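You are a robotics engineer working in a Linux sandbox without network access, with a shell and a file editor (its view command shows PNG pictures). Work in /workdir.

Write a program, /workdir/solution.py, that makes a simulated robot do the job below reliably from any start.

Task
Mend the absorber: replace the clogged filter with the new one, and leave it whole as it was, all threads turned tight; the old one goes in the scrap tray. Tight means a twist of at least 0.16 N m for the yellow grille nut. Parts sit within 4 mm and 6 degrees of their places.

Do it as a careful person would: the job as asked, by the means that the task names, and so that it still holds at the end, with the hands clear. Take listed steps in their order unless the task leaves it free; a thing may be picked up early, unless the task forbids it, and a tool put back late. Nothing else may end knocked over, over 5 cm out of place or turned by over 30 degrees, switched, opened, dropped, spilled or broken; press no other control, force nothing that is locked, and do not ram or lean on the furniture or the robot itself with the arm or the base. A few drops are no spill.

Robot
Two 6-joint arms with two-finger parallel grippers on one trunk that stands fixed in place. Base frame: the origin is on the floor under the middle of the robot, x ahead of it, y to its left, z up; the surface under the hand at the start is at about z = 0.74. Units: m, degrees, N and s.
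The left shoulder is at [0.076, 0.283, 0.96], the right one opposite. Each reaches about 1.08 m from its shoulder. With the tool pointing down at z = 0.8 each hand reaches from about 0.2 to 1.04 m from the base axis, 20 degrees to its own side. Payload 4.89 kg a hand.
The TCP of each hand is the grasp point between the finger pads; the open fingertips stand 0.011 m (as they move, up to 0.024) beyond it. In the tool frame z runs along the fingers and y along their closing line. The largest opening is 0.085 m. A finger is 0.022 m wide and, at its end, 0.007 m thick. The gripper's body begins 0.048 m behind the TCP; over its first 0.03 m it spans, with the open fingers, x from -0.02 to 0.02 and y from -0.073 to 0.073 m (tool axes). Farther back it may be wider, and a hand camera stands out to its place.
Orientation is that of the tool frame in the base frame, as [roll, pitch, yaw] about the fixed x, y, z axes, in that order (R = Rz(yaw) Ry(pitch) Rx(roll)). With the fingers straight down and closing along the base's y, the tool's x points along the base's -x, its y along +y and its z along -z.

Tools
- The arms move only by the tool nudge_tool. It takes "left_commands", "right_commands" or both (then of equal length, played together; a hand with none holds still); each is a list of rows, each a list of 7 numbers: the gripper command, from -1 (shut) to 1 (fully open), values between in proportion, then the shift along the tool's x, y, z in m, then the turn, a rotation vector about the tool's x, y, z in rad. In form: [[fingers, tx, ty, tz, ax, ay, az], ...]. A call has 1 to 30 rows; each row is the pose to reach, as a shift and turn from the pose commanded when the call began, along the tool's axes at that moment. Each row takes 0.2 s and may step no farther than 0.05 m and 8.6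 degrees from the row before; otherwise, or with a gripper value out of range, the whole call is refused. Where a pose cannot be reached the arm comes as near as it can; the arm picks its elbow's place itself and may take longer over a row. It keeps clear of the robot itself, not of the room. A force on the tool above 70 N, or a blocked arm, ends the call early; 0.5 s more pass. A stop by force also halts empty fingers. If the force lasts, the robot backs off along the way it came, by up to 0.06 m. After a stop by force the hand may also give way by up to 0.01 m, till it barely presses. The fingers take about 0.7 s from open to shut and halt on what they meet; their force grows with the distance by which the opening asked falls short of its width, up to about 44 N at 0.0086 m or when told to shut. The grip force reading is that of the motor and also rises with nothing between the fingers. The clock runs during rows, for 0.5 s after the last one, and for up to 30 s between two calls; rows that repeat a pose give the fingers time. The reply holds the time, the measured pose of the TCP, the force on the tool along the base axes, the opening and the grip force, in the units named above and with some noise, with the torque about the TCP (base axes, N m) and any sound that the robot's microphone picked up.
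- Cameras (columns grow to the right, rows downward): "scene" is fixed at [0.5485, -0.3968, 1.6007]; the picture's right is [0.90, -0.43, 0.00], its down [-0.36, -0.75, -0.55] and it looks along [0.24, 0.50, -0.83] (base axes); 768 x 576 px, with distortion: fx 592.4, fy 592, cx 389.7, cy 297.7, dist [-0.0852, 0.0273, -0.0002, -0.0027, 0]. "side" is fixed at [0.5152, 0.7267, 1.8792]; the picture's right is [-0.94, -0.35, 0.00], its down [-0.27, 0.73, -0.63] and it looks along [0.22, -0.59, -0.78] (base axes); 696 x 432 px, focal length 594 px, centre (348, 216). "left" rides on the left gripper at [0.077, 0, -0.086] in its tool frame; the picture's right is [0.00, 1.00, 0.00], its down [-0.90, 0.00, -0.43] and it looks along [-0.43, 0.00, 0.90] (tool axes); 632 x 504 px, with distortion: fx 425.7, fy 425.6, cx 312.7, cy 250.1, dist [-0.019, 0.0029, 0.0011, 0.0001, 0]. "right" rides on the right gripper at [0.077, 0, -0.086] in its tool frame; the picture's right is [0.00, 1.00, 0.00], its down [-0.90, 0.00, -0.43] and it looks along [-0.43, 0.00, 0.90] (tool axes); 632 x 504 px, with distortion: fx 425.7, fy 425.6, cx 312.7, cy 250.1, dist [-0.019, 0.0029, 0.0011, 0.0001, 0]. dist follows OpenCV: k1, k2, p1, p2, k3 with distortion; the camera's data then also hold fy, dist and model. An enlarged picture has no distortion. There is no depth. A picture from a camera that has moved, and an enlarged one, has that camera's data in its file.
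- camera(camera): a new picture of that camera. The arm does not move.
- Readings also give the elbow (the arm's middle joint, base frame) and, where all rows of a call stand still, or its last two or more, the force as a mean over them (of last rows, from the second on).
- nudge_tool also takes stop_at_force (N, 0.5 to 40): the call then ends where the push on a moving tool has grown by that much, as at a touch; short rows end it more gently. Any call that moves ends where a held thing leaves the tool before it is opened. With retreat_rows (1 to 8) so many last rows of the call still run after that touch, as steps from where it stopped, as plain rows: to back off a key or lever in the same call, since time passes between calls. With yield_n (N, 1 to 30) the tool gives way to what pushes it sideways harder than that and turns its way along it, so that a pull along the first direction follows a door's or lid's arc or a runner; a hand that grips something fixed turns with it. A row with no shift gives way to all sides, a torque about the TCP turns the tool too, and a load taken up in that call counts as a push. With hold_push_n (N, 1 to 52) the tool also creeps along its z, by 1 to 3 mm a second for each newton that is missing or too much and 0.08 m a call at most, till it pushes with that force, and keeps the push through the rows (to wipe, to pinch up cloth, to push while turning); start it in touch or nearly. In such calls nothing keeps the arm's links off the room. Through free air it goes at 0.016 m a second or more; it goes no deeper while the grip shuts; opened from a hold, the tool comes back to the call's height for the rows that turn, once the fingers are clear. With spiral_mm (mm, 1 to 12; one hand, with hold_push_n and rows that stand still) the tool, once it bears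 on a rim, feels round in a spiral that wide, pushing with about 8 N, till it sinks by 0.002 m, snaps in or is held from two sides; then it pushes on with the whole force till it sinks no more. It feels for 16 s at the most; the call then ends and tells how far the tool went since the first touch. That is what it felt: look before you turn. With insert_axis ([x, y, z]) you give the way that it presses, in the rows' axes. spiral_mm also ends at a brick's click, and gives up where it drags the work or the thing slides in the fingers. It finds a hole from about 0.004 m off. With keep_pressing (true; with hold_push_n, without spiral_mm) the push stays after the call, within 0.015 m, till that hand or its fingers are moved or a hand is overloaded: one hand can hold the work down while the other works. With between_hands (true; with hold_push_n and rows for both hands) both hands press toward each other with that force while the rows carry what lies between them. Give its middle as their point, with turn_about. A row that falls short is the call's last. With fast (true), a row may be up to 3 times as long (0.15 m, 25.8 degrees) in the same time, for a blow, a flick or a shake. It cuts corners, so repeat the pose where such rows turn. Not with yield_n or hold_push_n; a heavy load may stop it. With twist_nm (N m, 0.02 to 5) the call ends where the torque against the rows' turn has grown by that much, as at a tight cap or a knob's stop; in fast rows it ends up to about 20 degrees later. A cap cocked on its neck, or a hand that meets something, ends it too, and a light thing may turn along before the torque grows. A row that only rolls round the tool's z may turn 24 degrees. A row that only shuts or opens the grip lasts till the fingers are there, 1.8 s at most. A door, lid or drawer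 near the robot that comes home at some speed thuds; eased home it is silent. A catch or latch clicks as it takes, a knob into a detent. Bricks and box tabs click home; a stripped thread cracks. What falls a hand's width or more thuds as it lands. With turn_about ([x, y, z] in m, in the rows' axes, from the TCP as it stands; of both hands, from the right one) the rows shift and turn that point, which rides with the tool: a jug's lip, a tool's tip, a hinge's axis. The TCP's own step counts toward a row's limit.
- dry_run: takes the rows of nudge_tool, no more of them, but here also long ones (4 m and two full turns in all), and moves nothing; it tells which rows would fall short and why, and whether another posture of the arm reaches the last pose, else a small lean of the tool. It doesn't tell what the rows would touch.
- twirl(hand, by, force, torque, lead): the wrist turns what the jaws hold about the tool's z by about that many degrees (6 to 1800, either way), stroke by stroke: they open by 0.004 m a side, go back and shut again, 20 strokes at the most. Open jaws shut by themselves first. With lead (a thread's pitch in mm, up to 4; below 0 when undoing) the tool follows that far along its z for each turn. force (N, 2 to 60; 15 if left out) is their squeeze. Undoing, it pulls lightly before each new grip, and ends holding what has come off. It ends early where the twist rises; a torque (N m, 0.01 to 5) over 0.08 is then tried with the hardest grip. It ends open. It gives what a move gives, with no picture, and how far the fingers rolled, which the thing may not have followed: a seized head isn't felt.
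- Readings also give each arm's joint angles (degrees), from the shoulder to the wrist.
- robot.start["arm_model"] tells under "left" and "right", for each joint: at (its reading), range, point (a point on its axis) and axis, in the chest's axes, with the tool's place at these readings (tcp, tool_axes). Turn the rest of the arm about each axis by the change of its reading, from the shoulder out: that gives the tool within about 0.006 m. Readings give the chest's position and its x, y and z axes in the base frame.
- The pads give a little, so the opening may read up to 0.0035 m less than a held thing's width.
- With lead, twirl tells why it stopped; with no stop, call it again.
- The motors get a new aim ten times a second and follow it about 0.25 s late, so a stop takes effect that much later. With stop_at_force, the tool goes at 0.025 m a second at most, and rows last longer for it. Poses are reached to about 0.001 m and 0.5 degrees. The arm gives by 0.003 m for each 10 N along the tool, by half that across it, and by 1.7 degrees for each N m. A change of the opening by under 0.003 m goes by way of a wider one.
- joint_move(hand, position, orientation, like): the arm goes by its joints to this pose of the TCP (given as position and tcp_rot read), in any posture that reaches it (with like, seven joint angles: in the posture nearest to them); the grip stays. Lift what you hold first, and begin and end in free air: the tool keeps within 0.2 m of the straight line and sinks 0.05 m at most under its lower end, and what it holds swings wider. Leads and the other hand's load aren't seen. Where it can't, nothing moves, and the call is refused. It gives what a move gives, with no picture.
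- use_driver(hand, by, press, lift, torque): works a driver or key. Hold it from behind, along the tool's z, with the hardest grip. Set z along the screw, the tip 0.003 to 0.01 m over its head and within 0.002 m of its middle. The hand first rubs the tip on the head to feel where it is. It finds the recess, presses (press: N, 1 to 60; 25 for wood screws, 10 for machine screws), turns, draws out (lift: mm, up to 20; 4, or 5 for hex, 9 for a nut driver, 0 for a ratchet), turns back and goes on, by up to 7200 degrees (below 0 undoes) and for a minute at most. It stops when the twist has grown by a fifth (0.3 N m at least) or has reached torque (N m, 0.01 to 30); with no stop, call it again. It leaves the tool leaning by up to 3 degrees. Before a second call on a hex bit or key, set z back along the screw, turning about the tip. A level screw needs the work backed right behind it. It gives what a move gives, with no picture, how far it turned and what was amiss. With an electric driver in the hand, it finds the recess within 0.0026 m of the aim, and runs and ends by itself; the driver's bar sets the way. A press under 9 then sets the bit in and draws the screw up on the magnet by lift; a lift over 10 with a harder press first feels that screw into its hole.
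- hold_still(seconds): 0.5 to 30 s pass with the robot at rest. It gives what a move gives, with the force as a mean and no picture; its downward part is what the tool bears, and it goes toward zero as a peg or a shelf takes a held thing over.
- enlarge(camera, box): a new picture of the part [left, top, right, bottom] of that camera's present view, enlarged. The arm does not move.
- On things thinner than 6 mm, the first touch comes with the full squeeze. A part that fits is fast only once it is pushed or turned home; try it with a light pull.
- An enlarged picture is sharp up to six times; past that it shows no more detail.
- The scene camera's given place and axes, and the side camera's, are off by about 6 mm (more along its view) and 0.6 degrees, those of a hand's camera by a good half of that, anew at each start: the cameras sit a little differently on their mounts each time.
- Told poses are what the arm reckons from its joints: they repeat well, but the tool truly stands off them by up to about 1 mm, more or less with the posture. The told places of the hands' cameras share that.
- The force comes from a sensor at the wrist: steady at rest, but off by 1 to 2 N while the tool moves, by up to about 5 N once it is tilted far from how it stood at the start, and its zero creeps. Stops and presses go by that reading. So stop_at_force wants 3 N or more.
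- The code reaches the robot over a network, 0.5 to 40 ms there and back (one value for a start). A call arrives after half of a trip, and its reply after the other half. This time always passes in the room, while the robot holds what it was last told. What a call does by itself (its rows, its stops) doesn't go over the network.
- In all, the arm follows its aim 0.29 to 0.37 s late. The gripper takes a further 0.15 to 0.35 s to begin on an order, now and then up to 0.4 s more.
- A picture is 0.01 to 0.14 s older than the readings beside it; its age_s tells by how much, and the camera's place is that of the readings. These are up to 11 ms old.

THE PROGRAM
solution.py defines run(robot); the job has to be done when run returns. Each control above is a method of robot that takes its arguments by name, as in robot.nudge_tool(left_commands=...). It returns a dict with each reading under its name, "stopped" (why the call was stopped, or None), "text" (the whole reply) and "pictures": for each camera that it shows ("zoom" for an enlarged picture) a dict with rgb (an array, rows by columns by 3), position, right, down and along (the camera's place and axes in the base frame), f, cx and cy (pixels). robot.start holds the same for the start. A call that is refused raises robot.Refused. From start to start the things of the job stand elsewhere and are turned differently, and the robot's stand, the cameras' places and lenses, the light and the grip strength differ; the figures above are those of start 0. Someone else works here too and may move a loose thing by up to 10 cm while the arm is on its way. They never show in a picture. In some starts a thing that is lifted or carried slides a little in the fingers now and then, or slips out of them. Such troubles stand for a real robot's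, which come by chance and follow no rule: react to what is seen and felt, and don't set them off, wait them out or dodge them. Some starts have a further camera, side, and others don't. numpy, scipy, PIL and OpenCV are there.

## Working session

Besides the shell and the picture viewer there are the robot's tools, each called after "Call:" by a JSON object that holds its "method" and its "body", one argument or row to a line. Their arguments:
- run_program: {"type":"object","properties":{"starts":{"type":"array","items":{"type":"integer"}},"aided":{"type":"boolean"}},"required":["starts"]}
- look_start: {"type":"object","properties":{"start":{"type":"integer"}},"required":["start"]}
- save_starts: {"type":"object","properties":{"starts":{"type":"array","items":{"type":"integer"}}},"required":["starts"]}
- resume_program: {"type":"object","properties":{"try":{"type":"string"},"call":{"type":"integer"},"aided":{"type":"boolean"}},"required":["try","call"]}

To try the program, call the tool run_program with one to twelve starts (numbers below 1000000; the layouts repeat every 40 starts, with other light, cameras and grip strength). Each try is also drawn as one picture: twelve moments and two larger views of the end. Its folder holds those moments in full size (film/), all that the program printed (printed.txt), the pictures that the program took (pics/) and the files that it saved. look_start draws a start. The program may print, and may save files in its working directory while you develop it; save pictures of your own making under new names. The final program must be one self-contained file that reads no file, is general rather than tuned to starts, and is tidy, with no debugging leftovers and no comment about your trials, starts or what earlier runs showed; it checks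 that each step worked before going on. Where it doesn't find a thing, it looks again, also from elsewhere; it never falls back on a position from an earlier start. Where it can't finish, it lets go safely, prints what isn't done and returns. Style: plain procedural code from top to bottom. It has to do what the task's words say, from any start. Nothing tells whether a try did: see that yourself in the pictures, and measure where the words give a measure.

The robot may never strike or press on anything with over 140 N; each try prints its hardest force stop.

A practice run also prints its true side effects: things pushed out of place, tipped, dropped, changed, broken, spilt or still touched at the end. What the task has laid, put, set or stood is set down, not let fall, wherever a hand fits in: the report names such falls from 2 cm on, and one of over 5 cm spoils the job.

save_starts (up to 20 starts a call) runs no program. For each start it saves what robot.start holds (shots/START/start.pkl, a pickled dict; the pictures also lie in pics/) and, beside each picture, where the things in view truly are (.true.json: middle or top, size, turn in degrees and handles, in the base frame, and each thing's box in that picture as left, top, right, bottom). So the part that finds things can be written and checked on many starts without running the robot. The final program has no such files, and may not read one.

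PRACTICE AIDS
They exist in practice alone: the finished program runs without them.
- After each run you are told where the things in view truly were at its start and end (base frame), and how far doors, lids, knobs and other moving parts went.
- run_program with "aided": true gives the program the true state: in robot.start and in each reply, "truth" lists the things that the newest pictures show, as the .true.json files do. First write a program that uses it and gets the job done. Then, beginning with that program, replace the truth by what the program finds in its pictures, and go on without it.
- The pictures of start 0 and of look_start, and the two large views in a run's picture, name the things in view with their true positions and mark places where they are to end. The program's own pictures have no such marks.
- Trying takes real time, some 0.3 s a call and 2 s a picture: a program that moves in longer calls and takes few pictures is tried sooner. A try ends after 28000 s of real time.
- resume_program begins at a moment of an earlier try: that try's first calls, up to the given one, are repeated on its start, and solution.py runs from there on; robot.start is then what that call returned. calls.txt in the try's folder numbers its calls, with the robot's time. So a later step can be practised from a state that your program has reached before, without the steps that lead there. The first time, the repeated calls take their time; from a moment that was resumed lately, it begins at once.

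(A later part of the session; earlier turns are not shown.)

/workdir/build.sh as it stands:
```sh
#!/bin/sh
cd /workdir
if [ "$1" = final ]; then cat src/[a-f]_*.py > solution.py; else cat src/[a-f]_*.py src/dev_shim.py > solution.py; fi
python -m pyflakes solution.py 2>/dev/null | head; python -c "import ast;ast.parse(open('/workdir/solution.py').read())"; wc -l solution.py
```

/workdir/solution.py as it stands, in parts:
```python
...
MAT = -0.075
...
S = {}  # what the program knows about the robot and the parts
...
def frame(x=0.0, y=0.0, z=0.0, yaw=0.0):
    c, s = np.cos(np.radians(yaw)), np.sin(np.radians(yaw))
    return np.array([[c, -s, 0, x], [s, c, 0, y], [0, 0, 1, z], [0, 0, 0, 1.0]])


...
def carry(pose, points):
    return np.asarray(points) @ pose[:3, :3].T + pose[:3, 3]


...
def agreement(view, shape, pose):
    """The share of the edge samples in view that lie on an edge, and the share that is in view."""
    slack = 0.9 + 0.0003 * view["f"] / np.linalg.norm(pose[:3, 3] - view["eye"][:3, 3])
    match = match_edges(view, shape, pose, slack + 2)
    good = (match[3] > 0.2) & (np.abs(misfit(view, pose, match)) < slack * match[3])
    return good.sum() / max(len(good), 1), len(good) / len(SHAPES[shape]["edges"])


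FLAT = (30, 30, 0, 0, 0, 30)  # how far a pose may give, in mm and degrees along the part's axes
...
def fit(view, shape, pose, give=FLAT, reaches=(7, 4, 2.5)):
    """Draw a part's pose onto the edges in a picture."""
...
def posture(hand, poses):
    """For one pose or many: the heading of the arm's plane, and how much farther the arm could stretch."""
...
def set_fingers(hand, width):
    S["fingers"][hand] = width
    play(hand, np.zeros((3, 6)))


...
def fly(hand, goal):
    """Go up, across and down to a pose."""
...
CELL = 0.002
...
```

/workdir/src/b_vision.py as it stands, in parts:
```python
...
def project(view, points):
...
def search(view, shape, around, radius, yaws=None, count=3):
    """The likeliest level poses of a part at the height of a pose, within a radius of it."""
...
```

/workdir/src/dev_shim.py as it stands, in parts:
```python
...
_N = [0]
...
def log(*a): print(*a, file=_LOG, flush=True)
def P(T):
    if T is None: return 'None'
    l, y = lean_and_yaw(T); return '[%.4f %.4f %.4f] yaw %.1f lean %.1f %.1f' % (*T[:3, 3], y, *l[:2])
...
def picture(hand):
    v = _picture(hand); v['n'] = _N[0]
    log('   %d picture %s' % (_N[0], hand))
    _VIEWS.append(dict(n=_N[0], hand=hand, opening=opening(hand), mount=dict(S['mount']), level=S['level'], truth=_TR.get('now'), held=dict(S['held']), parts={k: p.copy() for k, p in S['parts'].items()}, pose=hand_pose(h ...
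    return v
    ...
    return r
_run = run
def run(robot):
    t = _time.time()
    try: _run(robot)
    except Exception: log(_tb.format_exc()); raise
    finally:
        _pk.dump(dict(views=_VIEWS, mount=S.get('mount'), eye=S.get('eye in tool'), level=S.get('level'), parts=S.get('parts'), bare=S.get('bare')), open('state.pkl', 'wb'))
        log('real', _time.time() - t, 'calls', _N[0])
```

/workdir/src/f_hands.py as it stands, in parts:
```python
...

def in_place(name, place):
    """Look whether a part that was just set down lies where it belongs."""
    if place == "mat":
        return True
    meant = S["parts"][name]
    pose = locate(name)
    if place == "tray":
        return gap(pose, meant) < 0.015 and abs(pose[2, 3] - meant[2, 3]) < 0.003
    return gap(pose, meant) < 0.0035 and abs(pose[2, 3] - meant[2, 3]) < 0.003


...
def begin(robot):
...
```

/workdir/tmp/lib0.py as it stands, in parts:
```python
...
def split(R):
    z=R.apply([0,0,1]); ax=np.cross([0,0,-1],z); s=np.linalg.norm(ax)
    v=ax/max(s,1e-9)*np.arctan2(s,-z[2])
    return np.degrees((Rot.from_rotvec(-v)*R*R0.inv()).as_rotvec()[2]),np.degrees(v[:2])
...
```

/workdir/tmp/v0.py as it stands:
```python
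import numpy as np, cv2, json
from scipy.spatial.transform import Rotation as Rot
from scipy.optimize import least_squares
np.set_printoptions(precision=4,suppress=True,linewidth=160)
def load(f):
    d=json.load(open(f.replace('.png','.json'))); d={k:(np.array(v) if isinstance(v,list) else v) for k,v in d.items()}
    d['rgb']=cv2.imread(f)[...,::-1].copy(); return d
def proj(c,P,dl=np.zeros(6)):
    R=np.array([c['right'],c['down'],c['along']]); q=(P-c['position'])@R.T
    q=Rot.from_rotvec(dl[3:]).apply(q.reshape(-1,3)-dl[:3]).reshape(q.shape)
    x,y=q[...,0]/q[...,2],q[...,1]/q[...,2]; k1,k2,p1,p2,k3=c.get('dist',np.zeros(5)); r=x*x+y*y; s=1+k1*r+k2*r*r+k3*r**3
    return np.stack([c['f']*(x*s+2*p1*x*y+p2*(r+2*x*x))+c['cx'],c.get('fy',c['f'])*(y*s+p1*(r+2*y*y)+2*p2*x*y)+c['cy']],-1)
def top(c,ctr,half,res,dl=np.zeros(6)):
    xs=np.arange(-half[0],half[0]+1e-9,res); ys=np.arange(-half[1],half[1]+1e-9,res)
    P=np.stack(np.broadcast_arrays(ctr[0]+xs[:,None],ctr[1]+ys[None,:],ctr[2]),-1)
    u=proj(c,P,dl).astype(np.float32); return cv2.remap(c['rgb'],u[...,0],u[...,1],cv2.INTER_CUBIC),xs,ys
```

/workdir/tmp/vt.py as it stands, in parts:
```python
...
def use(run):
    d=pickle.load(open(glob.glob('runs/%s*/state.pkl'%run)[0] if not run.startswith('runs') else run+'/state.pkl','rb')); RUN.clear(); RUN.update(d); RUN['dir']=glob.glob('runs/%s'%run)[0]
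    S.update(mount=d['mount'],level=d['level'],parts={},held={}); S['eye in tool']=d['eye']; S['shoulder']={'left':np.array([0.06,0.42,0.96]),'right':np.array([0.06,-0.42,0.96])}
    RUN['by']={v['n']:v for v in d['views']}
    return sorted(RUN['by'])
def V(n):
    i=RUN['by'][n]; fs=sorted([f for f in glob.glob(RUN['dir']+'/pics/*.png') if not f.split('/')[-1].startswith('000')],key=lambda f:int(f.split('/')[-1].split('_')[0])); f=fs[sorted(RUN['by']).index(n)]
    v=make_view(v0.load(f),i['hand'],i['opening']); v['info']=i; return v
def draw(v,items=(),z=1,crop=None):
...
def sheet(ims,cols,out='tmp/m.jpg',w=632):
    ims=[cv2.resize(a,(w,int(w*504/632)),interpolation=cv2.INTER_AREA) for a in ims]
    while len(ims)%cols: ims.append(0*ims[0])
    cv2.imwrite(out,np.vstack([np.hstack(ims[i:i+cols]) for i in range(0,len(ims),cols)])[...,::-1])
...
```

```bash
cd /workdir && for k in 1 2; do grep -v "^   [0-9]" runs/017_start$k/log.txt | sed -n '1,26p' | cut -c1-150; done; grep -n "picture" -B1 runs/017_start1/log.txt | head -40 | grep -v picture | grep -v "^--" | cut -c1-120
```

```text
  recognise grille r 0.4 [0.8149 0.0703 0.8277] yaw -0.2 lean -0.2 0.7 [0.93 0.7 ] T[0.82, 0.07, 0.837] yaw -90.0 tilt 0 5.7s
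  recognise grille r 0.05 [0.8136 0.0696 0.8312] yaw 0.1 lean 0.4 0.7 [0.92 0.67] T[0.82, 0.07, 0.837] yaw -90.0 tilt 0 1.0s
> solve_mount left
  recognise grille r 0.03 [0.8141 0.0713 0.8307] yaw 0.0 lean 0.5 0.7 [0.94 0.7 ] T[0.82, 0.07, 0.837] yaw -90.0 tilt 0 0.5s
  recognise grille r 0.03 [0.8141 0.0706 0.8316] yaw 0.0 lean 0.4 0.5 [0.93 0.68] T[0.82, 0.07, 0.837] yaw -90.0 tilt 0 0.5s
  recognise grille r 0.03 [0.8206 0.0739 0.8319] yaw 0.0 lean 0.1 -0.8 [0.86 0.62] T[0.82, 0.07, 0.837] yaw -90.0 tilt 0 0.5s
  recognise grille r 0.03 [0.8175 0.0636 0.8317] yaw 0.0 lean 0.0 0.8 [0.91 0.65] T[0.82, 0.07, 0.837] yaw -90.0 tilt 0 0.5s
< solve_mount [0.8191 0.0688 0.8305] yaw -0.0 lean 0.0 0.0
> touch_handle
< touch_handle 0.8277
> solve_mount left
  recognise grille r 0.03 [0.8193 0.0688 0.8295] yaw 0.0 lean 0.2 0.6 [0.94 0.7 ] T[0.82, 0.07, 0.837] yaw -90.0 tilt 0 0.5s
  recognise grille r 0.03 [0.8191 0.0688 0.8304] yaw 0.0 lean 0.1 0.4 [0.93 0.68] T[0.82, 0.07, 0.837] yaw -90.0 tilt 0 0.5s
  recognise grille r 0.03 [0.8189 0.0689 0.8306] yaw 0.0 lean 0.0 -0.4 [0.86 0.62] T[0.82, 0.07, 0.837] yaw -90.0 tilt 0 0.5s
  recognise grille r 0.03 [0.8193 0.0686 0.8306] yaw 0.0 lean 0.2 0.5 [0.91 0.65] T[0.82, 0.07, 0.837] yaw -90.0 tilt 0 0.5s
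< solve_mount [0.8191 0.0688 0.8317] yaw -0.0 lean 0.0 0.0
> solve_mount right
  recognise grille r 0.03 [0.8256 0.0703 0.8227] yaw 0.4 lean 0.1 0.8 [0.84 0.7 ] T[0.82, 0.07, 0.837] yaw -90.0 tilt 0 0.5s
  recognise grille r 0.03 [0.8254 0.0705 0.8242] yaw 0.4 lean 0.1 0.5 [0.84 0.66] T[0.82, 0.07, 0.837] yaw -90.0 tilt 0 0.5s
  recognise grille r 0.03 [0.8210 0.0530 0.8252] yaw 0.3 lean 0.1 2.0 [0.69 0.69] T[0.82, 0.07, 0.837] yaw -90.0 tilt 0 1.1s
  recognise grille r 0.03 [0.8190 0.0750 0.8250] yaw 0.3 lean 0.0 -0.9 [0.85 0.64] T[0.82, 0.07, 0.837] yaw -90.0 tilt 0 0.5s
< solve_mount [0.8186 0.0660 0.8316] yaw 0.1 lean 0.0 0.0
  recognise tray r 0.45 [0.7360 -0.2038 0.7747] yaw -0.1 lean 0.0 0.0 [0.94 1.  ] T[0.738, -0.2, 0.756] yaw -90.0 tilt None 2.6s
  recognise new filter r 0.45 [0.9038 -0.1291 0.7707] yaw -179.4 lean 0.0 0.0 [0.65 1.  ] T[0.905, -0.125, 0.761] yaw -90.0 tilt 0 3.4s
> bring left nut mat
> unscrew left nut left
  recognise grille r 0.4 [0.8222 0.0692 0.8218] yaw -0.0 lean -0.2 1.8 [0.89 0.7 ] T[0.82, 0.07, 0.837] yaw -90.0 tilt 0 6.6s
  recognise grille r 0.05 [0.8211 0.0694 0.8229] yaw 0.1 lean 0.1 0.7 [0.91 0.67] T[0.82, 0.07, 0.837] yaw -90.0 tilt 0 1.0s
> solve_mount left
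  recognise grille r 0.03 [0.8213 0.0696 0.8226] yaw 0.1 lean 0.1 0.7 [0.92 0.67] T[0.82, 0.07, 0.837] yaw -90.0 tilt 0 0.5s
  recognise grille r 0.03 [0.8207 0.0695 0.8238] yaw 0.1 lean 0.1 0.4 [0.85 0.64] T[0.82, 0.07, 0.837] yaw -90.0 tilt 0 0.5s
  recognise grille r 0.03 [0.8207 0.0705 0.8241] yaw 0.1 lean -0.1 -0.7 [0.88 0.64] T[0.82, 0.07, 0.837] yaw -90.0 tilt 0 0.5s
  recognise grille r 0.03 [0.8214 0.0689 0.8240] yaw 0.1 lean 0.2 0.5 [0.88 0.63] T[0.82, 0.07, 0.837] yaw -90.0 tilt 0 0.5s
< solve_mount [0.8212 0.0697 0.8234] yaw 0.1 lean 0.0 0.0
> touch_handle
< touch_handle 0.827
> solve_mount left
  recognise grille r 0.03 [0.8216 0.0697 0.8222] yaw 0.1 lean -0.0 0.8 [0.92 0.67] T[0.82, 0.07, 0.837] yaw -90.0 tilt 0 0.5s
  recognise grille r 0.03 [0.8213 0.0697 0.8233] yaw 0.1 lean -0.0 0.5 [0.85 0.64] T[0.82, 0.07, 0.837] yaw -90.0 tilt 0 0.5s
  recognise grille r 0.03 [0.8210 0.0699 0.8237] yaw 0.2 lean 0.0 -0.7 [0.88 0.64] T[0.82, 0.07, 0.837] yaw -90.0 tilt 0 0.5s
  recognise grille r 0.03 [0.8212 0.0695 0.8235] yaw 0.1 lean 0.1 0.4 [0.88 0.63] T[0.82, 0.07, 0.837] yaw -90.0 tilt 0 0.5s
< solve_mount [0.8212 0.0697 0.8310] yaw 0.1 lean 0.0 0.0
> solve_mount right
  recognise grille r 0.03 [0.8201 0.0691 0.8342] yaw -0.1 lean -0.1 0.8 [0.9 0.7] T[0.82, 0.07, 0.837] yaw -90.0 tilt 0 0.5s
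  recognise grille r 0.03 [0.8203 0.0694 0.8353] yaw -0.1 lean -0.2 0.6 [0.91 0.64] T[0.82, 0.07, 0.837] yaw -90.0 tilt 0 0.5s
  recognise grille r 0.03 [0.8202 0.0715 0.8355] yaw -0.1 lean 0.3 0.6 [0.86 0.64] T[0.82, 0.07, 0.837] yaw -90.0 tilt 0 0.5s
  recognise grille r 0.03 [0.8218 0.0696 0.8354] yaw -0.2 lean -0.2 -0.8 [0.91 0.62] T[0.82, 0.07, 0.837] yaw -90.0 tilt 0 0.5s
< solve_mount [0.8210 0.0705 0.8311] yaw -0.0 lean 0.0 0.0
  recognise tray r 0.45 [0.7390 -0.1998 0.7740] yaw -0.1 lean 0.0 0.0 [0.93 1.  ] T[0.738, -0.2, 0.756] yaw -90.0 tilt None 2.6s
  recognise new filter r 0.45 [0.9204 -0.0970 0.7700] yaw 2.2 lean 0.0 0.0 [0.7 1. ] T[0.919, -0.097, 0.761] yaw -88.0 tilt 0 1.7s
> bring left nut mat
> unscrew left nut left
2-   2 t4 l n6 [0.7195 0.1496 1.1520] yaw 0.0 lean 0.0 -0.0 F[-0.2, 0.0, 0.0] Tz-0.01 w0.0853 q6 12  
5-   4 t11 l n6 [0.8153 0.0708 1.0279] yaw 0.0 lean 0.0 -0.0 F[-0.1, -0.2, 0.6] Tz0.0 w0.0853 q6 16  
8-   6 t14 l n3 [0.8138 0.0692 1.0317] yaw -15.8 lean 0.0 -0.0 F[0.2, -0.1, 0.0] Tz0.01 w0.0853 q6 -0  
10-   8 t16 l n7 [0.8135 0.0699 0.9307] yaw -15.7 lean 0.0 -0.0 F[-0.2, 0.6, 1.3] Tz0.0 w0.0853 q6 -0  
12-   10 t19 l n13 [0.8133 0.0700 0.9312] yaw -105.4 lean -0.1 0.1 F[0.2, 0.3, 1.4] Tz0.0 w0.0853 q6 -90  
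15-   13 t25 l n2 [0.8135 0.0691 0.9314] yaw 74.3 lean 0.1 -0.0 F[-0.3, -0.3, 0.5] Tz-0.01 w0.0853 q6 90  
37-   21 t48 r n16 [0.7732 0.0393 1.0324] yaw 24.2 lean -0.2 -0.1 F[-0.1, 0.1, 0.7] Tz0.0 w0.0853 q6 -0  
39-   23 t49 r n4 [0.8033 0.0587 0.9321] yaw 24.1 lean 0.2 -0.1 F[-0.3, -0.8, 1.4] Tz0.02 w0.0853 q6 -0  
41-   25 t52 r n13 [0.8023 0.0587 0.9318] yaw -65.6 lean 0.1 0.0 F[-0.5, -0.1, 0.4] Tz0.0 w0.0853 q6 90  
44-   28 t59 r n2 [0.8025 0.0579 0.9317] yaw 114.1 lean -0.1 0.2 F[-0.9, -0.6, 0.4] Tz-0.01 w0.0853 q6 -90  
52-   30 t65 r n16 [0.7582 -0.1519 1.0824] yaw 0.2 lean 0.2 -0.5 F[-0.2, 0.1, 0.2] Tz-0.01 w0.0853 q6 10  
55-   33 t71 l n9 [0.7590 0.2899 1.0828] yaw 0.0 lean -0.3 0.1 F[0.2, 0.2, 0.4] Tz0.0 w0.0847 q6 -0  
62-   35 t79 l n6 [0.8197 0.1417 0.9676] yaw 0.0 lean 0.1 -0.0 F[-1.0, -0.5, 0.6] Tz-0.02 w0.0847 q6 11  
127-   97 t202 l n3 [0.6874 0.1088 0.8116] yaw -0.3 lean 0.0 -0.0 F[-0.6, -0.4, 0.6] Tz-0.01 w0.0273 q6 15  
141-   104 t214 l n10 [0.8181 -0.0045 0.9672] yaw 0.2 lean 0.3 -0.1 F[-1.1, -0.4, 0.2] Tz-0.02 w0.0847 q6 21  
```

```bash
cd /workdir && for k in 1 2; do sed -n '66,92p' runs/017_start$k/log.txt | cut -c1-130; echo; done
```

```text
   37 t84 l n22 [0.8197 0.1422 0.9177] yaw -160.4 lean -0.0 0.1 F[0.1, -0.2, 1.0] Tz-0.01 w0.0461 q6 -150  
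   38 t85 l n2 [0.8190 0.1416 0.8800] yaw -160.8 lean -0.1 -0.0 F[-0.9, -0.4, 0.6] Tz0.03 w0.0461 q6 -150  
   39 t86 l n3 [0.8190 0.1417 0.8800] yaw -160.8 lean -0.1 -0.0 F[-0.58, -0.65, 0.73] Tz0.0 w0.0461 q6 -150  
   40 t89 l n8 [0.8188 0.1418 0.8572] yaw -160.4 lean -0.1 -0.0 F[-0.5, -0.5, 0.1] Tz0.0 w0.0461 q6 -150 {'stop_at_force': 5} 
   41 t90 l n2 [0.8193 0.1413 0.8570] yaw -160.7 lean 0.2 -0.2 F[-0.5, -0.5, 0.1] Tz0.01 w0.0461 q6 -150  
   42 t92 l n3 [0.8189 0.1424 0.8572] yaw -160.7 lean 0.3 0.0 F[-2.13, 1.77, 0.82] Tz0.0 w0.0273 q6 -150  
   43 t95 l n14 [0.8188 0.1436 0.8582] yaw 139.2 lean 0.2 0.2 F[-4.6, 5.1, 3.1] Tz-0.03 w0.0273 q6 150  
   44 t96 l n3 [0.8190 0.1435 0.8582] yaw 139.4 lean 0.1 0.2 F[-4.03, 4.78, -0.08] Tz-0.02 w0.0273 q6 150  
   45 t98 l n3 [0.8193 0.1431 0.8581] yaw 139.8 lean 0.3 0.2 F[-2.25, 4.72, -2.55] Tz0.03 w0.0273 q6 150  
   46 t99 l n3 [0.8192 0.1430 0.8581] yaw 139.8 lean 0.3 0.3 F[-1.33, 4.11, -0.81] Tz0.0 w0.0273 q6 150  
   47 t101 l n3 [0.8192 0.1431 0.8581] yaw 139.9 lean 0.3 0.3 F[-0.62, -0.08, 0.72] Tz-0.01 w0.0400 q6 150  
   48 t105 l n14 [0.8193 0.1415 0.8590] yaw -161.2 lean 0.1 -0.2 F[-0.6, -0.3, 0.7] Tz-0.02 w0.0400 q6 -150  
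   49 t106 l n2 [0.8194 0.1415 0.8590] yaw -160.7 lean 0.1 -0.2 F[-0.3, 0.0, 0.7] Tz-0.02 w0.0400 q6 -150  
   50 t108 l n3 [0.8190 0.1420 0.8587] yaw -160.7 lean 0.2 -0.2 F[-1.45, 1.26, 1.33] Tz0.02 w0.0273 q6 -150  
   51 t111 l n14 [0.8190 0.1432 0.8596] yaw 139.4 lean 0.1 0.2 F[-2.5, 3.2, 2.8] Tz-0.04 w0.0273 q6 150  
   52 t112 l n3 [0.8190 0.1431 0.8596] yaw 139.6 lean 0.1 0.3 F[-1.98, 3.23, 0.45] Tz-0.01 w0.0273 q6 150  
   53 t114 l n3 [0.8191 0.1431 0.8597] yaw 139.6 lean 0.0 0.4 F[-1.12, 2.88, -2.46] Tz-0.01 w0.0273 q6 150  
   54 t115 l n3 [0.8191 0.1431 0.8596] yaw 139.6 lean 0.0 0.4 F[-1.43, 2.89, -1.01] Tz-0.03 w0.0273 q6 150  
   55 t117 l n3 [0.8197 0.1416 0.8601] yaw 139.3 lean 0.3 0.2 F[-0.31, 0.1, -0.03] Tz-0.01 w0.0400 q6 150  
   56 t120 l n14 [0.8198 0.1416 0.8606] yaw -160.5 lean 0.2 0.2 F[-0.3, -0.6, 0.5] Tz-0.02 w0.0400 q6 -150  
   57 t121 l n2 [0.8189 0.1420 0.8589] yaw -160.5 lean 0.1 0.1 F[-0.5, -0.1, 0.2] Tz0.01 w0.0400 q6 -150  
   58 t123 l n3 [0.8187 0.1421 0.8591] yaw -160.5 lean -0.2 -0.2 F[-0.25, -0.35, 1.21] Tz-0.01 w0.0273 q6 -150  
   59 t126 l n14 [0.8184 0.1434 0.8596] yaw 139.5 lean 0.2 0.1 F[-1.7, 4.0, 3.0] Tz-0.04 w0.0273 q6 150  
   60 t128 l n3 [0.8185 0.1434 0.8596] yaw 139.7 lean 0.3 0.2 F[-1.56, 2.39, -0.35] Tz-0.02 w0.0273 q6 150  
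   61 t129 l n3 [0.8185 0.1434 0.8596] yaw 139.6 lean 0.2 0.2 F[-0.8, 2.68, -2.57] Tz0.01 w0.0273 q6 150  
   62 t130 l n3 [0.8185 0.1433 0.8596] yaw 139.6 lean 0.2 0.2 F[-0.79, 3.31, -0.74] Tz0.0 w0.0273 q6 150  
   63 t133 l n3 [0.8185 0.1434 0.8596] yaw 139.7 lean 0.2 0.2 F[-0.13, -0.56, -0.13] Tz-0.01 w0.0400 q6 150  

   37 t81 l n22 [0.8209 0.1423 0.9170] yaw -160.5 lean -0.2 0.2 F[0.2, -0.1, -0.1] Tz0.01 w0.0460 q6 -150  
   38 t82 l n2 [0.8217 0.1434 0.8793] yaw -160.5 lean 0.3 -0.1 F[0.1, 0.0, 0.2] Tz-0.01 w0.0460 q6 -150  
   39 t84 l n3 [0.8218 0.1434 0.8793] yaw -160.5 lean 0.3 -0.1 F[0.2, -0.19, 0.11] Tz0.0 w0.0460 q6 -150  
   40 t86 l n8 [0.8219 0.1423 0.8564] yaw -160.5 lean -0.2 0.2 F[0.3, -0.1, -0.3] Tz0.0 w0.0460 q6 -150 {'stop_at_force': 5} 
   41 t87 l n2 [0.8219 0.1423 0.8565] yaw -160.5 lean -0.2 0.2 F[0.2, -0.2, -0.2] Tz0.0 w0.0460 q6 -150  
   42 t89 l n3 [0.8217 0.1433 0.8565] yaw -160.5 lean -0.1 0.2 F[-0.38, 1.54, 0.05] Tz-0.02 w0.0272 q6 -150  
   43 t92 l n14 [0.8217 0.1409 0.8574] yaw 139.4 lean -0.2 -0.1 F[2.2, -3.9, 1.1] Tz-0.03 w0.0272 q6 150  
   44 t93 l n3 [0.8217 0.1409 0.8574] yaw 139.5 lean -0.2 -0.1 F[2.7, -2.73, -2.33] Tz-0.02 w0.0272 q6 150  
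   45 t95 l n3 [0.8217 0.1409 0.8574] yaw 139.5 lean -0.1 -0.2 F[2.45, -2.45, -0.21] Tz-0.01 w0.0272 q6 150  
   46 t96 l n3 [0.8213 0.1422 0.8574] yaw 139.5 lean -0.1 -0.2 F[0.9, -0.88, -0.18] Tz0.0 w0.0400 q6 150  
   47 t100 l n14 [0.8218 0.1426 0.8574] yaw -160.7 lean 0.1 0.0 F[0.1, 0.1, -0.2] Tz-0.02 w0.0400 q6 -150  
   48 t101 l n2 [0.8215 0.1426 0.8570] yaw -160.2 lean -0.0 0.1 F[0.3, -0.3, -0.3] Tz0.0 w0.0400 q6 -150  
   49 t103 l n3 [0.8214 0.1428 0.8571] yaw -160.2 lean -0.0 0.1 F[-0.11, 0.35, -0.16] Tz0.0 w0.0272 q6 -150  
   50 t106 l n14 [0.8213 0.1413 0.8579] yaw 139.7 lean -0.0 0.0 F[0.0, -1.6, 1.6] Tz-0.02 w0.0272 q6 150  
   51 t108 l n3 [0.8213 0.1413 0.8579] yaw 139.7 lean -0.1 -0.1 F[2.93, -4.42, -1.85] Tz-0.03 w0.0272 q6 150  
   52 t109 l n3 [0.8209 0.1415 0.8579] yaw 139.7 lean -0.1 -0.1 F[2.71, -4.28, -3.68] Tz-0.04 w0.0272 q6 150  
   53 t110 l n3 [0.8209 0.1415 0.8579] yaw 139.7 lean 0.2 -0.1 F[0.18, -3.34, -3.45] Tz-0.01 w0.0272 q6 150  
   54 t112 l n3 [0.8209 0.1415 0.8579] yaw 139.7 lean 0.1 -0.1 F[0.16, -0.34, -0.29] Tz0.0 w0.0400 q6 150  
   55 t116 l n14 [0.8214 0.1425 0.8592] yaw -160.5 lean -0.1 0.1 F[0.0, -0.2, -0.1] Tz-0.01 w0.0400 q6 -150  
   56 t117 l n2 [0.8214 0.1424 0.8583] yaw -160.4 lean -0.1 0.1 F[0.1, -0.2, -0.2] Tz0.0 w0.0400 q6 -150  
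   57 t118 l n3 [0.8213 0.1429 0.8585] yaw -160.4 lean 0.1 0.1 F[-1.01, 1.43, 0.1] Tz0.0 w0.0272 q6 -150  
   58 t122 l n14 [0.8213 0.1414 0.8594] yaw 139.7 lean -0.1 -0.1 F[-0.8, -2.4, 2.2] Tz-0.03 w0.0272 q6 150  
   59 t123 l n3 [0.8213 0.1414 0.8594] yaw 139.8 lean -0.1 -0.2 F[2.72, -4.49, -1.53] Tz0.01 w0.0272 q6 150  
   60 t125 l n3 [0.8211 0.1416 0.8594] yaw 139.8 lean -0.1 -0.2 F[3.18, -4.37, -3.67] Tz0.01 w0.0272 q6 150  
   61 t126 l n3 [0.8212 0.1416 0.8594] yaw 139.8 lean -0.1 -0.1 F[-0.34, -2.89, -1.61] Tz0.01 w0.0272 q6 150  
   62 t128 l n3 [0.8215 0.1426 0.8603] yaw 139.8 lean -0.1 -0.1 F[-0.08, -0.93, -0.63] Tz0.0 w0.0400 q6 150  
   63 t131 l n14 [0.8215 0.1427 0.8604] yaw -160.6 lean 0.2 -0.3 F[-0.1, 0.1, -0.2] Tz-0.01 w0.0400 q6 -150  
```

```bash
cd /workdir && sed -n '33,38p' runs/017_start1/calls.txt | cut -c1-150; python - <<'E'
p='/workdir/src/dev_shim.py'
s=open(p).read()
s=s.replace('''_run = run
def run(robot):
    t = _time.time()
    try: _run(robot)
''','''_SNAPS = {}
_carry_once = carry_once
def carry_once(name, place):
    _SNAPS[_N[0]] = _pk.dumps(dict(S={k: v for k, v in S.items() if k not in ('robot', 'readings', 'cells')}, step=(name, place)))
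    log('snapshot', _N[0], name, place)
    return _carry_once(name, place)
RESUME = None
def _resume(robot):
    import base64, zlib
    d = _pk.loads(zlib.decompress(base64.b64decode(RESUME[1])))
    _N[0] = RESUME[0]
    S.clear(); S.update(d['S']); S.update(robot=robot, readings=dict(robot.start))
    if 'bare' in S:
        x, y = np.meshgrid(np.arange(-0.3, 0.3, CELL), np.arange(-0.5, 0.5, CELL), indexing="ij")
        S["cells"] = carry(S["parts"]["housing"], np.stack([x, y, 0 * x + MAT], -1))
    if 'probe' in globals(): return probe(robot)
    globals()['begin'] = lambda r: None
    globals()['survey'] = lambda: None
    del STEPS[:STEPS.index(tuple(d['step']))]
    _run(robot)
_run = run
def run(robot):
    t = _time.time()
    try: _resume(robot) if RESUME else _run(robot)
''')
s=s.replace("bare=S.get('bare'))","bare=S.get('bare'), snaps=_SNAPS)")
open(p,'w').write(s)
p='/workdir/src/f_hands.py'
s=open(p).read()
s=s.replace('''def run(robot):
    begin(robot)
    steps = [("left nut", "mat"), ("right nut", "mat"), ("grille", "mat"), ("dust filter", "mat"),
             ("clogged filter", "tray"), ("new filter", "housing"), ("dust filter", "housing"),
             ("grille", "housing"), ("right nut", "housing"), ("left nut", "housing")]
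''','''def run(robot):
    begin(robot)
    steps = list(STEPS)
''')
s=s.replace('''def in_place(name, place):''','''STEPS = [("left nut", "mat"), ("right nut", "mat"), ("grille", "mat"), ("dust filter", "mat"),
         ("clogged filter", "tray"), ("new filter", "housing"), ("dust filter", "housing"),
         ("grille", "housing"), ("right nut", "housing"), ("left nut", "housing")]


def in_place(name, place):''')
open(p,'w').write(s)
E
cat > tmp/res.py <<'E'
# usage: res.py RUN CALL [probe.py]  -> appends the snapshot to a dev build
import sys,pickle,base64,zlib,subprocess
run,call=sys.argv[1],int(sys.argv[2])
d=pickle.load(open('/workdir/runs/%s/state.pkl'%run,'rb'))
if 'snaps' in d and d['snaps']: b=d['snaps'][max(k for k in d['snaps'] if k<=call)]
else:
    import numpy as np
    v=[v for v in d['views'] if v['n']<=call][-1]
    b=pickle.dumps(dict(S={'mount':d['mount'],'eye in tool':d['eye'],'level':d['level'],'parts':v['parts'],'held':v['held'],'fingers':{'left':0.085,'right':0.085},'shoulder':{'left':np.array([0.06,0.42,0.96]),'right':np.array([0.06,-0.42,0.96])}},step=None))
subprocess.run(['/workdir/build.sh'])
with open('/workdir/solution.py','a') as f:
    f.write('RESUME = (%d, %r)\n'%(call,base64.b64encode(zlib.compress(b)).decode()))
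    if len(sys.argv)>3: f.write(open(sys.argv[3]).read())
E
cat > tmp/p1.py <<'E'
def probe(robot):
    g = S['parts']['grille']
    h = posture('left', g)[0]
    for z, yaws in ((0.04, (-90, 0, 90)), (0.1, (90, -90)), (0.2, (-90, 90))):
        for yaw in yaws:
            fly('left', frame(*g[:2, 3], g[2, 3] + z, h + yaw))
            v = picture('left')
            p = fit(v, 'grille', g, FLAT, (7, 4, 2.5))
            log('Z', z, yaw, P(p), np.round(agreement(v, 'grille', p), 2))
    S['fingers']['left'] = 0
    for yaw in (-90, 90, 0):
        fly('left', frame(*g[:2, 3], g[2, 3] + 0.06, h + yaw))
        set_fingers('left', 0)
        v = picture('left')
E
python tmp/res.py 017_start1 36 tmp/p1.py
```

```text
33 70.7 s nudge_tool
34 70.7 s camera
35 78.6 s nudge_tool
36 78.6 s camera
37 83.8 s nudge_tool
38 85.0 s nudge_tool
1196 solution.py
```

Call:
{"method": "resume_program", "body": {
  "try": "017_start1",
  "call": 36,
  "aided": true
}}

```text
start 1: the program ran to its end; ended at 130 s after 27 calls; force stops 0; side effects: none; picture: runs/018_start1/film.png
truly, at the start (base frame, m): new filter middle [0.905, -0.125, 0.761], turned -90.0 degrees; white dust filter middle [0.82, 0.07, 0.817], turned -90.0 degrees; blue grille middle [0.82, 0.07, 0.837], turned -90.0 degrees; yellow grille nut middle [0.82, 0.143, 0.839], turned -90.0 degrees; yellow grille nut middle [0.82, -0.003, 0.839], turned -90.0 degrees; scrap tray top [0.738, -0.2, 0.756], turned -90.0 degrees; scrap tray middle [0.738, -0.2, 0.763], turned -90.0 degrees; absorber housing middle [0.82, 0.07, 0.795], turned -90.0 degrees; absorber work board middle [0.81, 0.07, 0.75], turned -90.0 degrees
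truly, at the end (base frame, m): new filter middle [0.905, -0.125, 0.761], turned -90.0 degrees; white dust filter middle [0.82, 0.07, 0.817], turned -90.0 degrees; blue grille middle [0.82, 0.07, 0.837], turned -90.0 degrees; yellow grille nut middle [0.82, 0.143, 0.839], turned -90.0 degrees; yellow grille nut middle [0.82, -0.003, 0.839], turned -90.0 degrees; scrap tray top [0.738, -0.2, 0.756], turned -90.0 degrees; absorber housing middle [0.82, 0.07, 0.795], turned -90.0 degrees; absorber work board middle [0.81, 0.07, 0.75], turned -90.0 degrees; absorber leaflet middle [1.105, -0.045, 0.873], turned -85.0 degrees; scrap tray middle [0.738, -0.2, 0.763], turned -90.0 degrees; clothes brush middle [1.105, 0.38, 0.757], turned -170.0 degrees
```

```bash
cd /workdir && grep "^Z" runs/018_start1/log.txt; cat > tmp/t9.py <<'E'
exec(open('tmp/vt.py').read())
ns=use('018_start1'); print(ns)
ims=[]
for n in ns[-3:]:
    v=V(n); im=cv2.resize(np.clip((v['rgb']/255.)**0.5*255,0,255).astype(np.uint8),None,fx=3,fy=3,interpolation=cv2.INTER_CUBIC)
    pts=[(x,y,z) for x in (-0.011,0.011) for y in (-0.007,0,0.007) for z in (0.0232,0.015,0.0)]
    for p in project(v,carry(v['tool'],pts)): cv2.circle(im,tuple(((p+.5)*3).astype(int)),3,(255,0,0),-1)
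    c=(project(v,carry(v['tool'],(0,0,0.01)))*3).astype(int)
    ims.append(im[c[1]-250:c[1]+254,c[0]-316:c[0]+316])
sheet(ims,2)
E
python tmp/t9.py
```

```text
Z 0.04 -90 [0.8191 0.0691 0.8317] yaw 0.0 lean 0.0 0.0 [0.89 0.55]
Z 0.04 0 [0.8190 0.0686 0.8317] yaw 0.1 lean 0.0 0.0 [0.91 0.62]
Z 0.04 90 [0.8190 0.0685 0.8317] yaw -0.2 lean 0.0 0.0 [0.76 0.56]
Z 0.1 90 [0.8192 0.0686 0.8317] yaw -0.0 lean 0.0 0.0 [0.92 0.65]
Z 0.1 -90 [0.8192 0.0689 0.8317] yaw 0.0 lean 0.0 0.0 [0.85 0.63]
Z 0.2 -90 [0.8193 0.0693 0.8317] yaw 0.0 lean 0.0 0.0 [0.82 0.67]
Z 0.2 90 [0.8192 0.0688 0.8317] yaw 0.0 lean 0.0 0.0 [0.88 0.68]
[38, 40, 42, 44, 47, 49, 52, 56, 60, 63]
```

View /workdir/tmp/m.jpg

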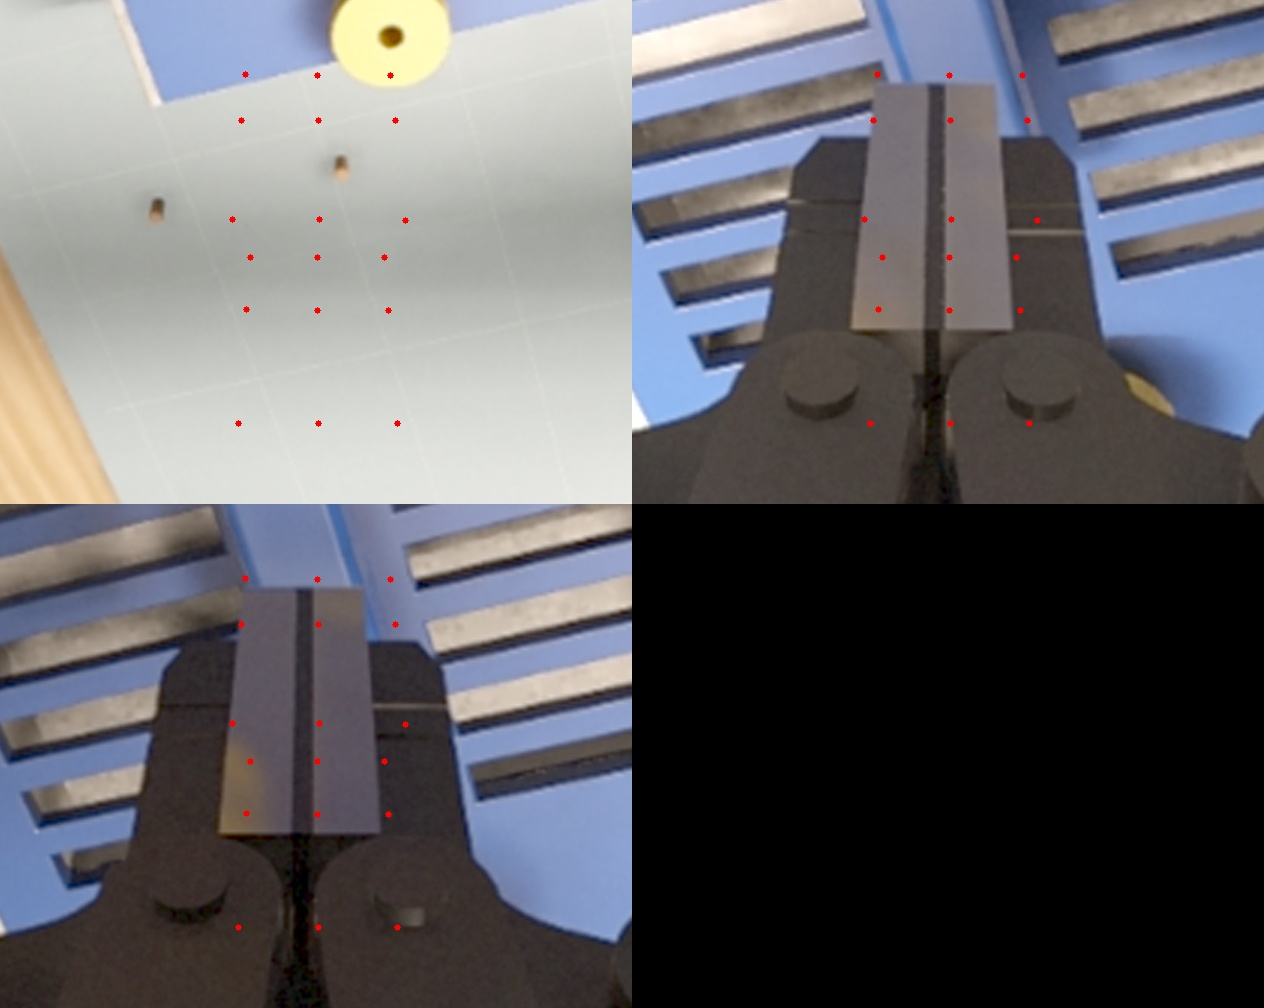

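```bash
cd /workdir && cat > tmp/t10.py <<'E'
exec(open('tmp/vt.py').read())
import re
def tp(v,name):
    t=[t for t in v['info']['truth'] if t['name']==name][0]; c=t['centre']
    return frame(c[0],c[1],c[2]+0.009,t['yaw']+90)
ims=[]
for run in ('017_start0','017_start1','017_start2'):
    ns=use(run); L=open('runs/%s/log.txt'%run).read().split('\n')
    def pic_before(pat,k=0):
        i=[i for i,l in enumerate(L) if re.search(pat,l)][k]
        return int([l for l in L[:i] if 'picture' in l][-1].split()[0])
    for name,k in (('clogged filter',0),('new filter',2 if run!='017_start1' else -1)):
        n=pic_before('recognise '+name+' r 0.(12|45)',k if name[0]=='c' else (2 if run!='017_start1' else -1)); v=V(n); p=tp(v,name); p=fit(v,name,p,FLAT,(4,2.5)); print(run,n,name,P(p),agreement(v,name,p))
        v2=dict(v,rgb=np.clip((v['rgb']/255.)**0.6*255,0,255).astype(np.uint8))
        ims.append(draw(v2,[(name,p)],2,170))
sheet(ims,2,w=800)
E
python tmp/t10.py
```

```text
017_start0 200 clogged filter [0.8197 0.1221 0.8080] yaw 0.25 lean 0.00 0.00 (np.float64(0.5784313725490197), 1.0)
017_start0 237 new filter [0.8187 0.1222 0.8080] yaw 0.20 lean 0.00 0.00 (np.float64(0.5588235294117647), 1.0)
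017_start1 205 clogged filter [0.8193 0.0677 0.8080] yaw -0.05 lean 0.00 0.00 (np.float64(0.6372549019607843), 1.0)
017_start1 338 new filter [0.8195 0.0666 0.8080] yaw 0.06 lean 0.00 0.00 (np.float64(0.4877450980392157), 1.0)
017_start2 226 clogged filter [0.8217 0.0703 0.8080] yaw 0.46 lean 0.00 0.00 (np.float64(0.35049019607843135), 1.0)
017_start2 265 new filter [0.8224 0.0710 0.8080] yaw -0.26 lean 0.00 0.00 (np.float64(0.6053921568627451), 1.0)
```

View /workdir/tmp/m.jpg

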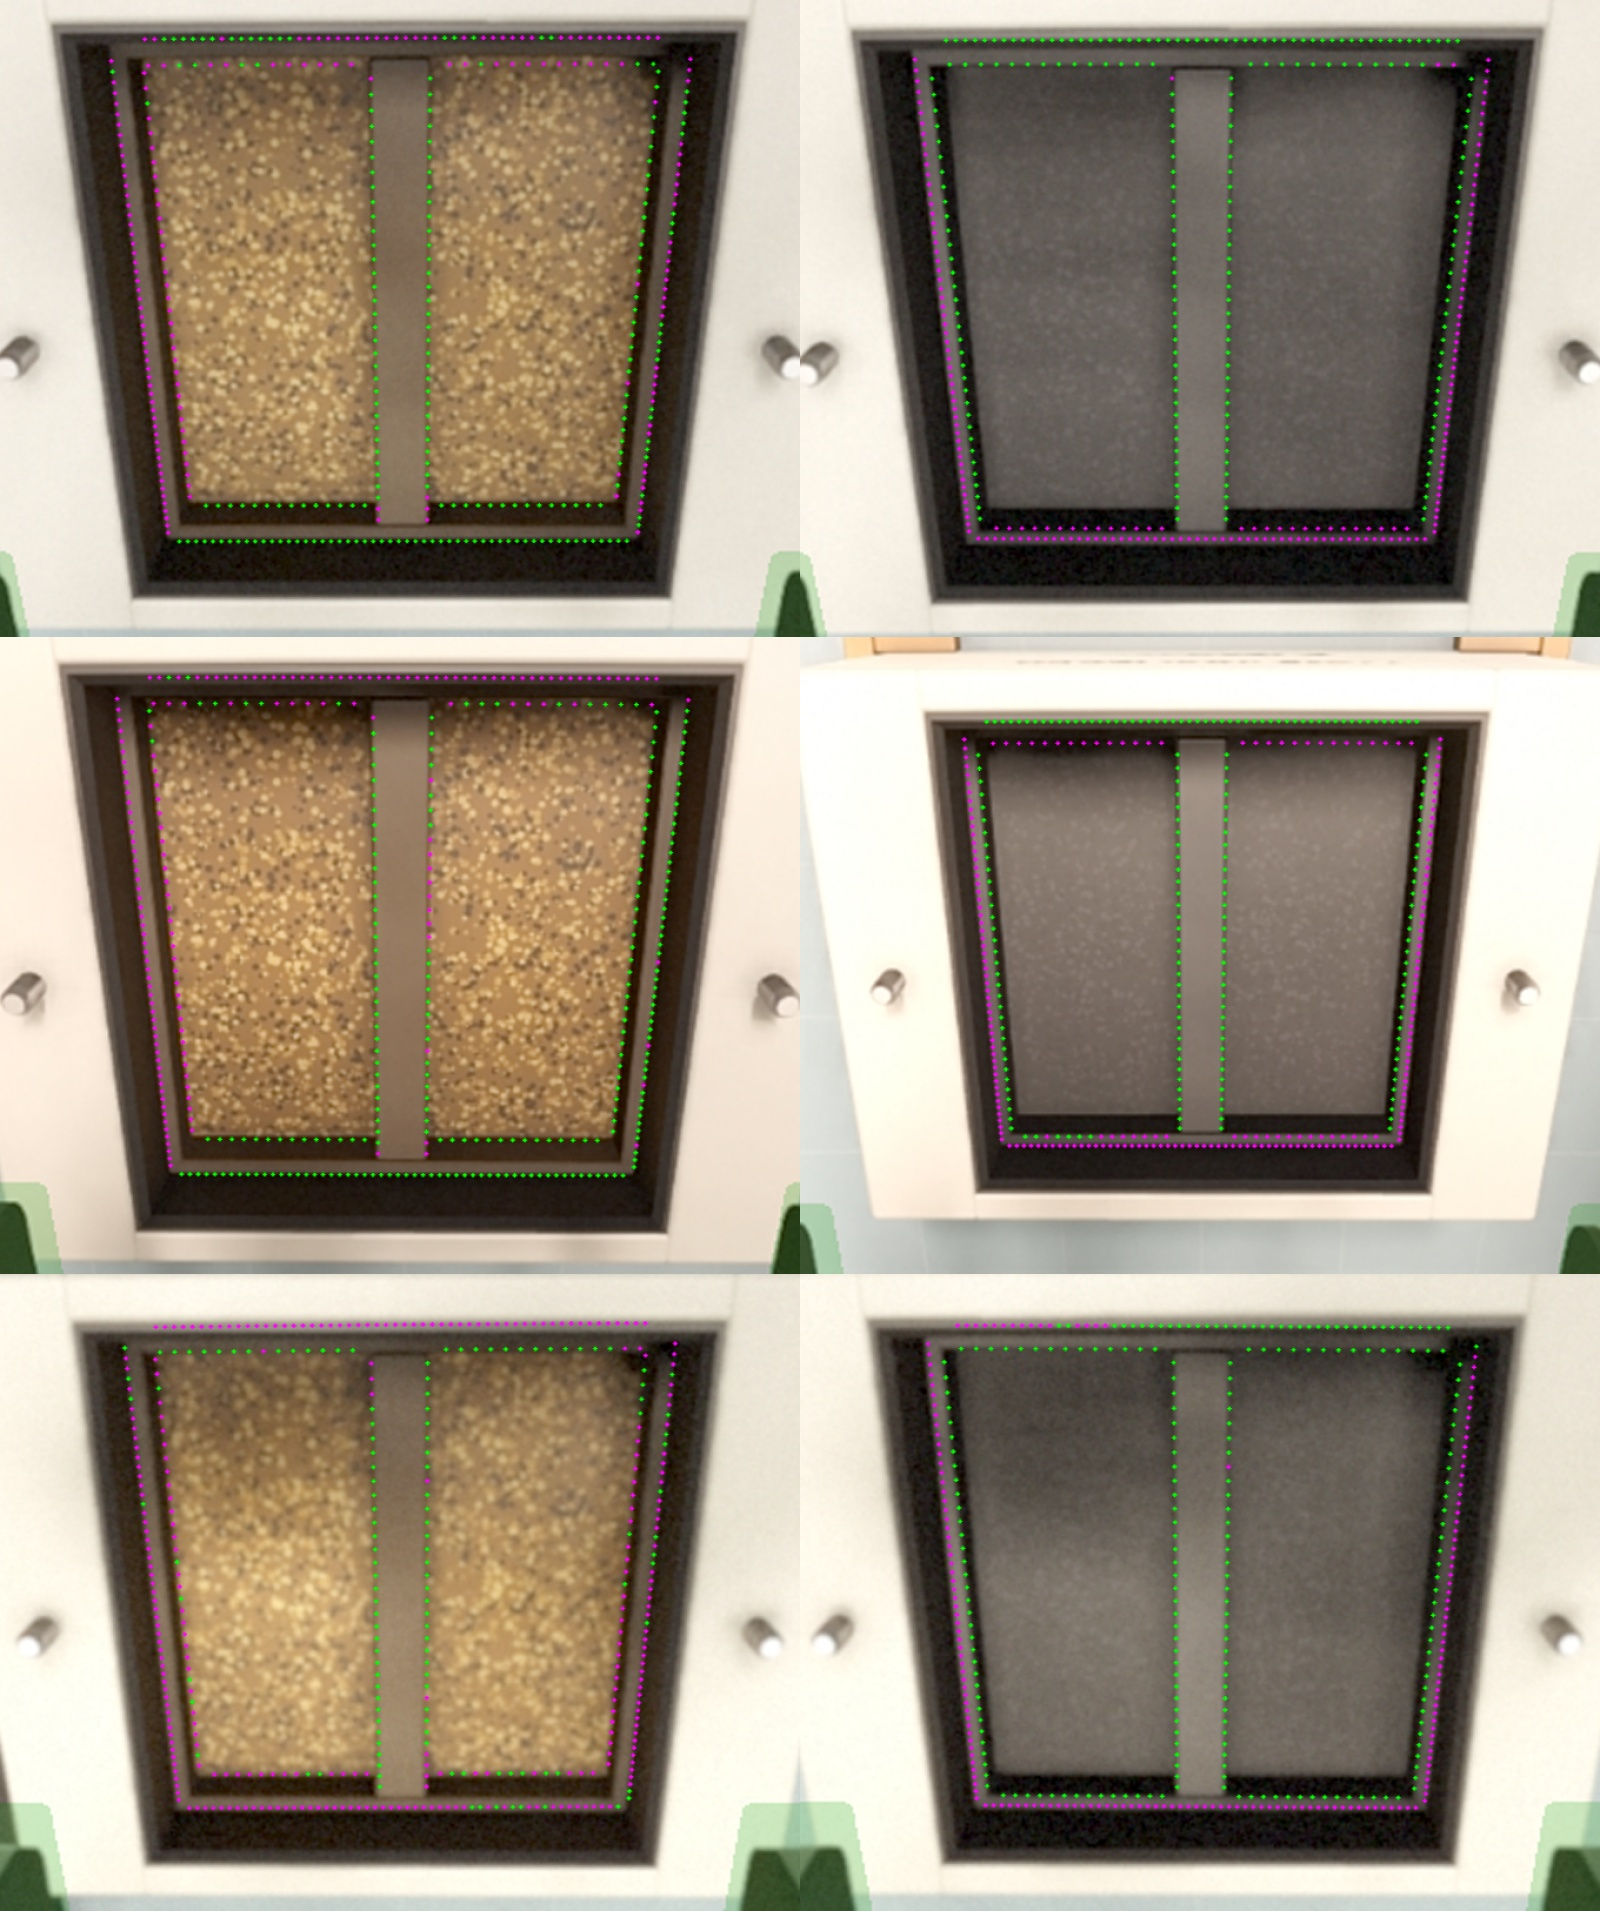

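```bash
cd /workdir; tail -qn1 runs/017_start*/log.txt; ls -la --time-style=full-iso runs/017_start*/log.txt runs/017_start*/solution.py runs/017_start*/film.png | awk '{print $7,$9}'; grep -n "put right \[0.81\|put left \[0.82" -A26 runs/017_start1/log.txt | cut -c1-175 | sed -n '1,10p;28,50p'
```

```text
real 1218.8211176395416 calls 282
real 1540.647852897644 calls 343
real 1451.5067207813263 calls 310
00:00:00.000000000 runs/017_start0/film.png
16:48:48.328396243 runs/017_start0/log.txt
16:28:28.430561771 runs/017_start0/solution.py
00:00:00.000000000 runs/017_start1/film.png
16:54:13.208408117 runs/017_start1/log.txt
16:28:31.666623818 runs/017_start1/solution.py
00:00:00.000000000 runs/017_start2/film.png
16:52:44.592448797 runs/017_start2/log.txt
16:28:32.178864648 runs/017_start2/solution.py
323:> put right [0.8140 0.0677 0.8087] yaw 0.2 lean 0.0 0.0 housing
324-   234 t474 r n15 [0.8140 0.0675 0.8900] yaw 0.3 lean -0.1 -0.0 F[-0.2, 0.0, -0.9] Tz0.0 w0.0119 q6 24  
325-   235 picture right
326-  true in hand new filter [ 0.0047 -0.0003 -0.0237] yaw -90.0 tilt 0 nominal [0.0000 0.0000 -0.0136] yaw 0.0 lean 0.0 0.0
327-> in_hand right
328-< in_hand [-0.0012 0.0010 -0.0142] yaw 0.1 lean -0.5 -0.8
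329-  agreement [0.82 0.57]
330-   236 t476 r n5 [0.8153 0.0661 0.8693] yaw 0.3 lean 0.9 0.5 F[0.2, 0.1, -0.7] Tz0.0 w0.0119 q6 24 {'stop_at_force': 6} 
331-   237 t477 r n3 [0.8152 0.0662 0.8695] yaw 0.3 lean 0.9 0.5 F[0.06, 0.27, -0.53] Tz0.0 w0.0119 q6 24  
332-   238 t480 r n22 [0.8151 0.0669 0.8590] yaw 0.4 lean 0.9 0.5 F[-0.6, 1.5, 0.5] Tz0.03 w0.0119 q6 24 {'stop_at_force': 4} STOP stopped in row 8 (right hand): the force on 
```

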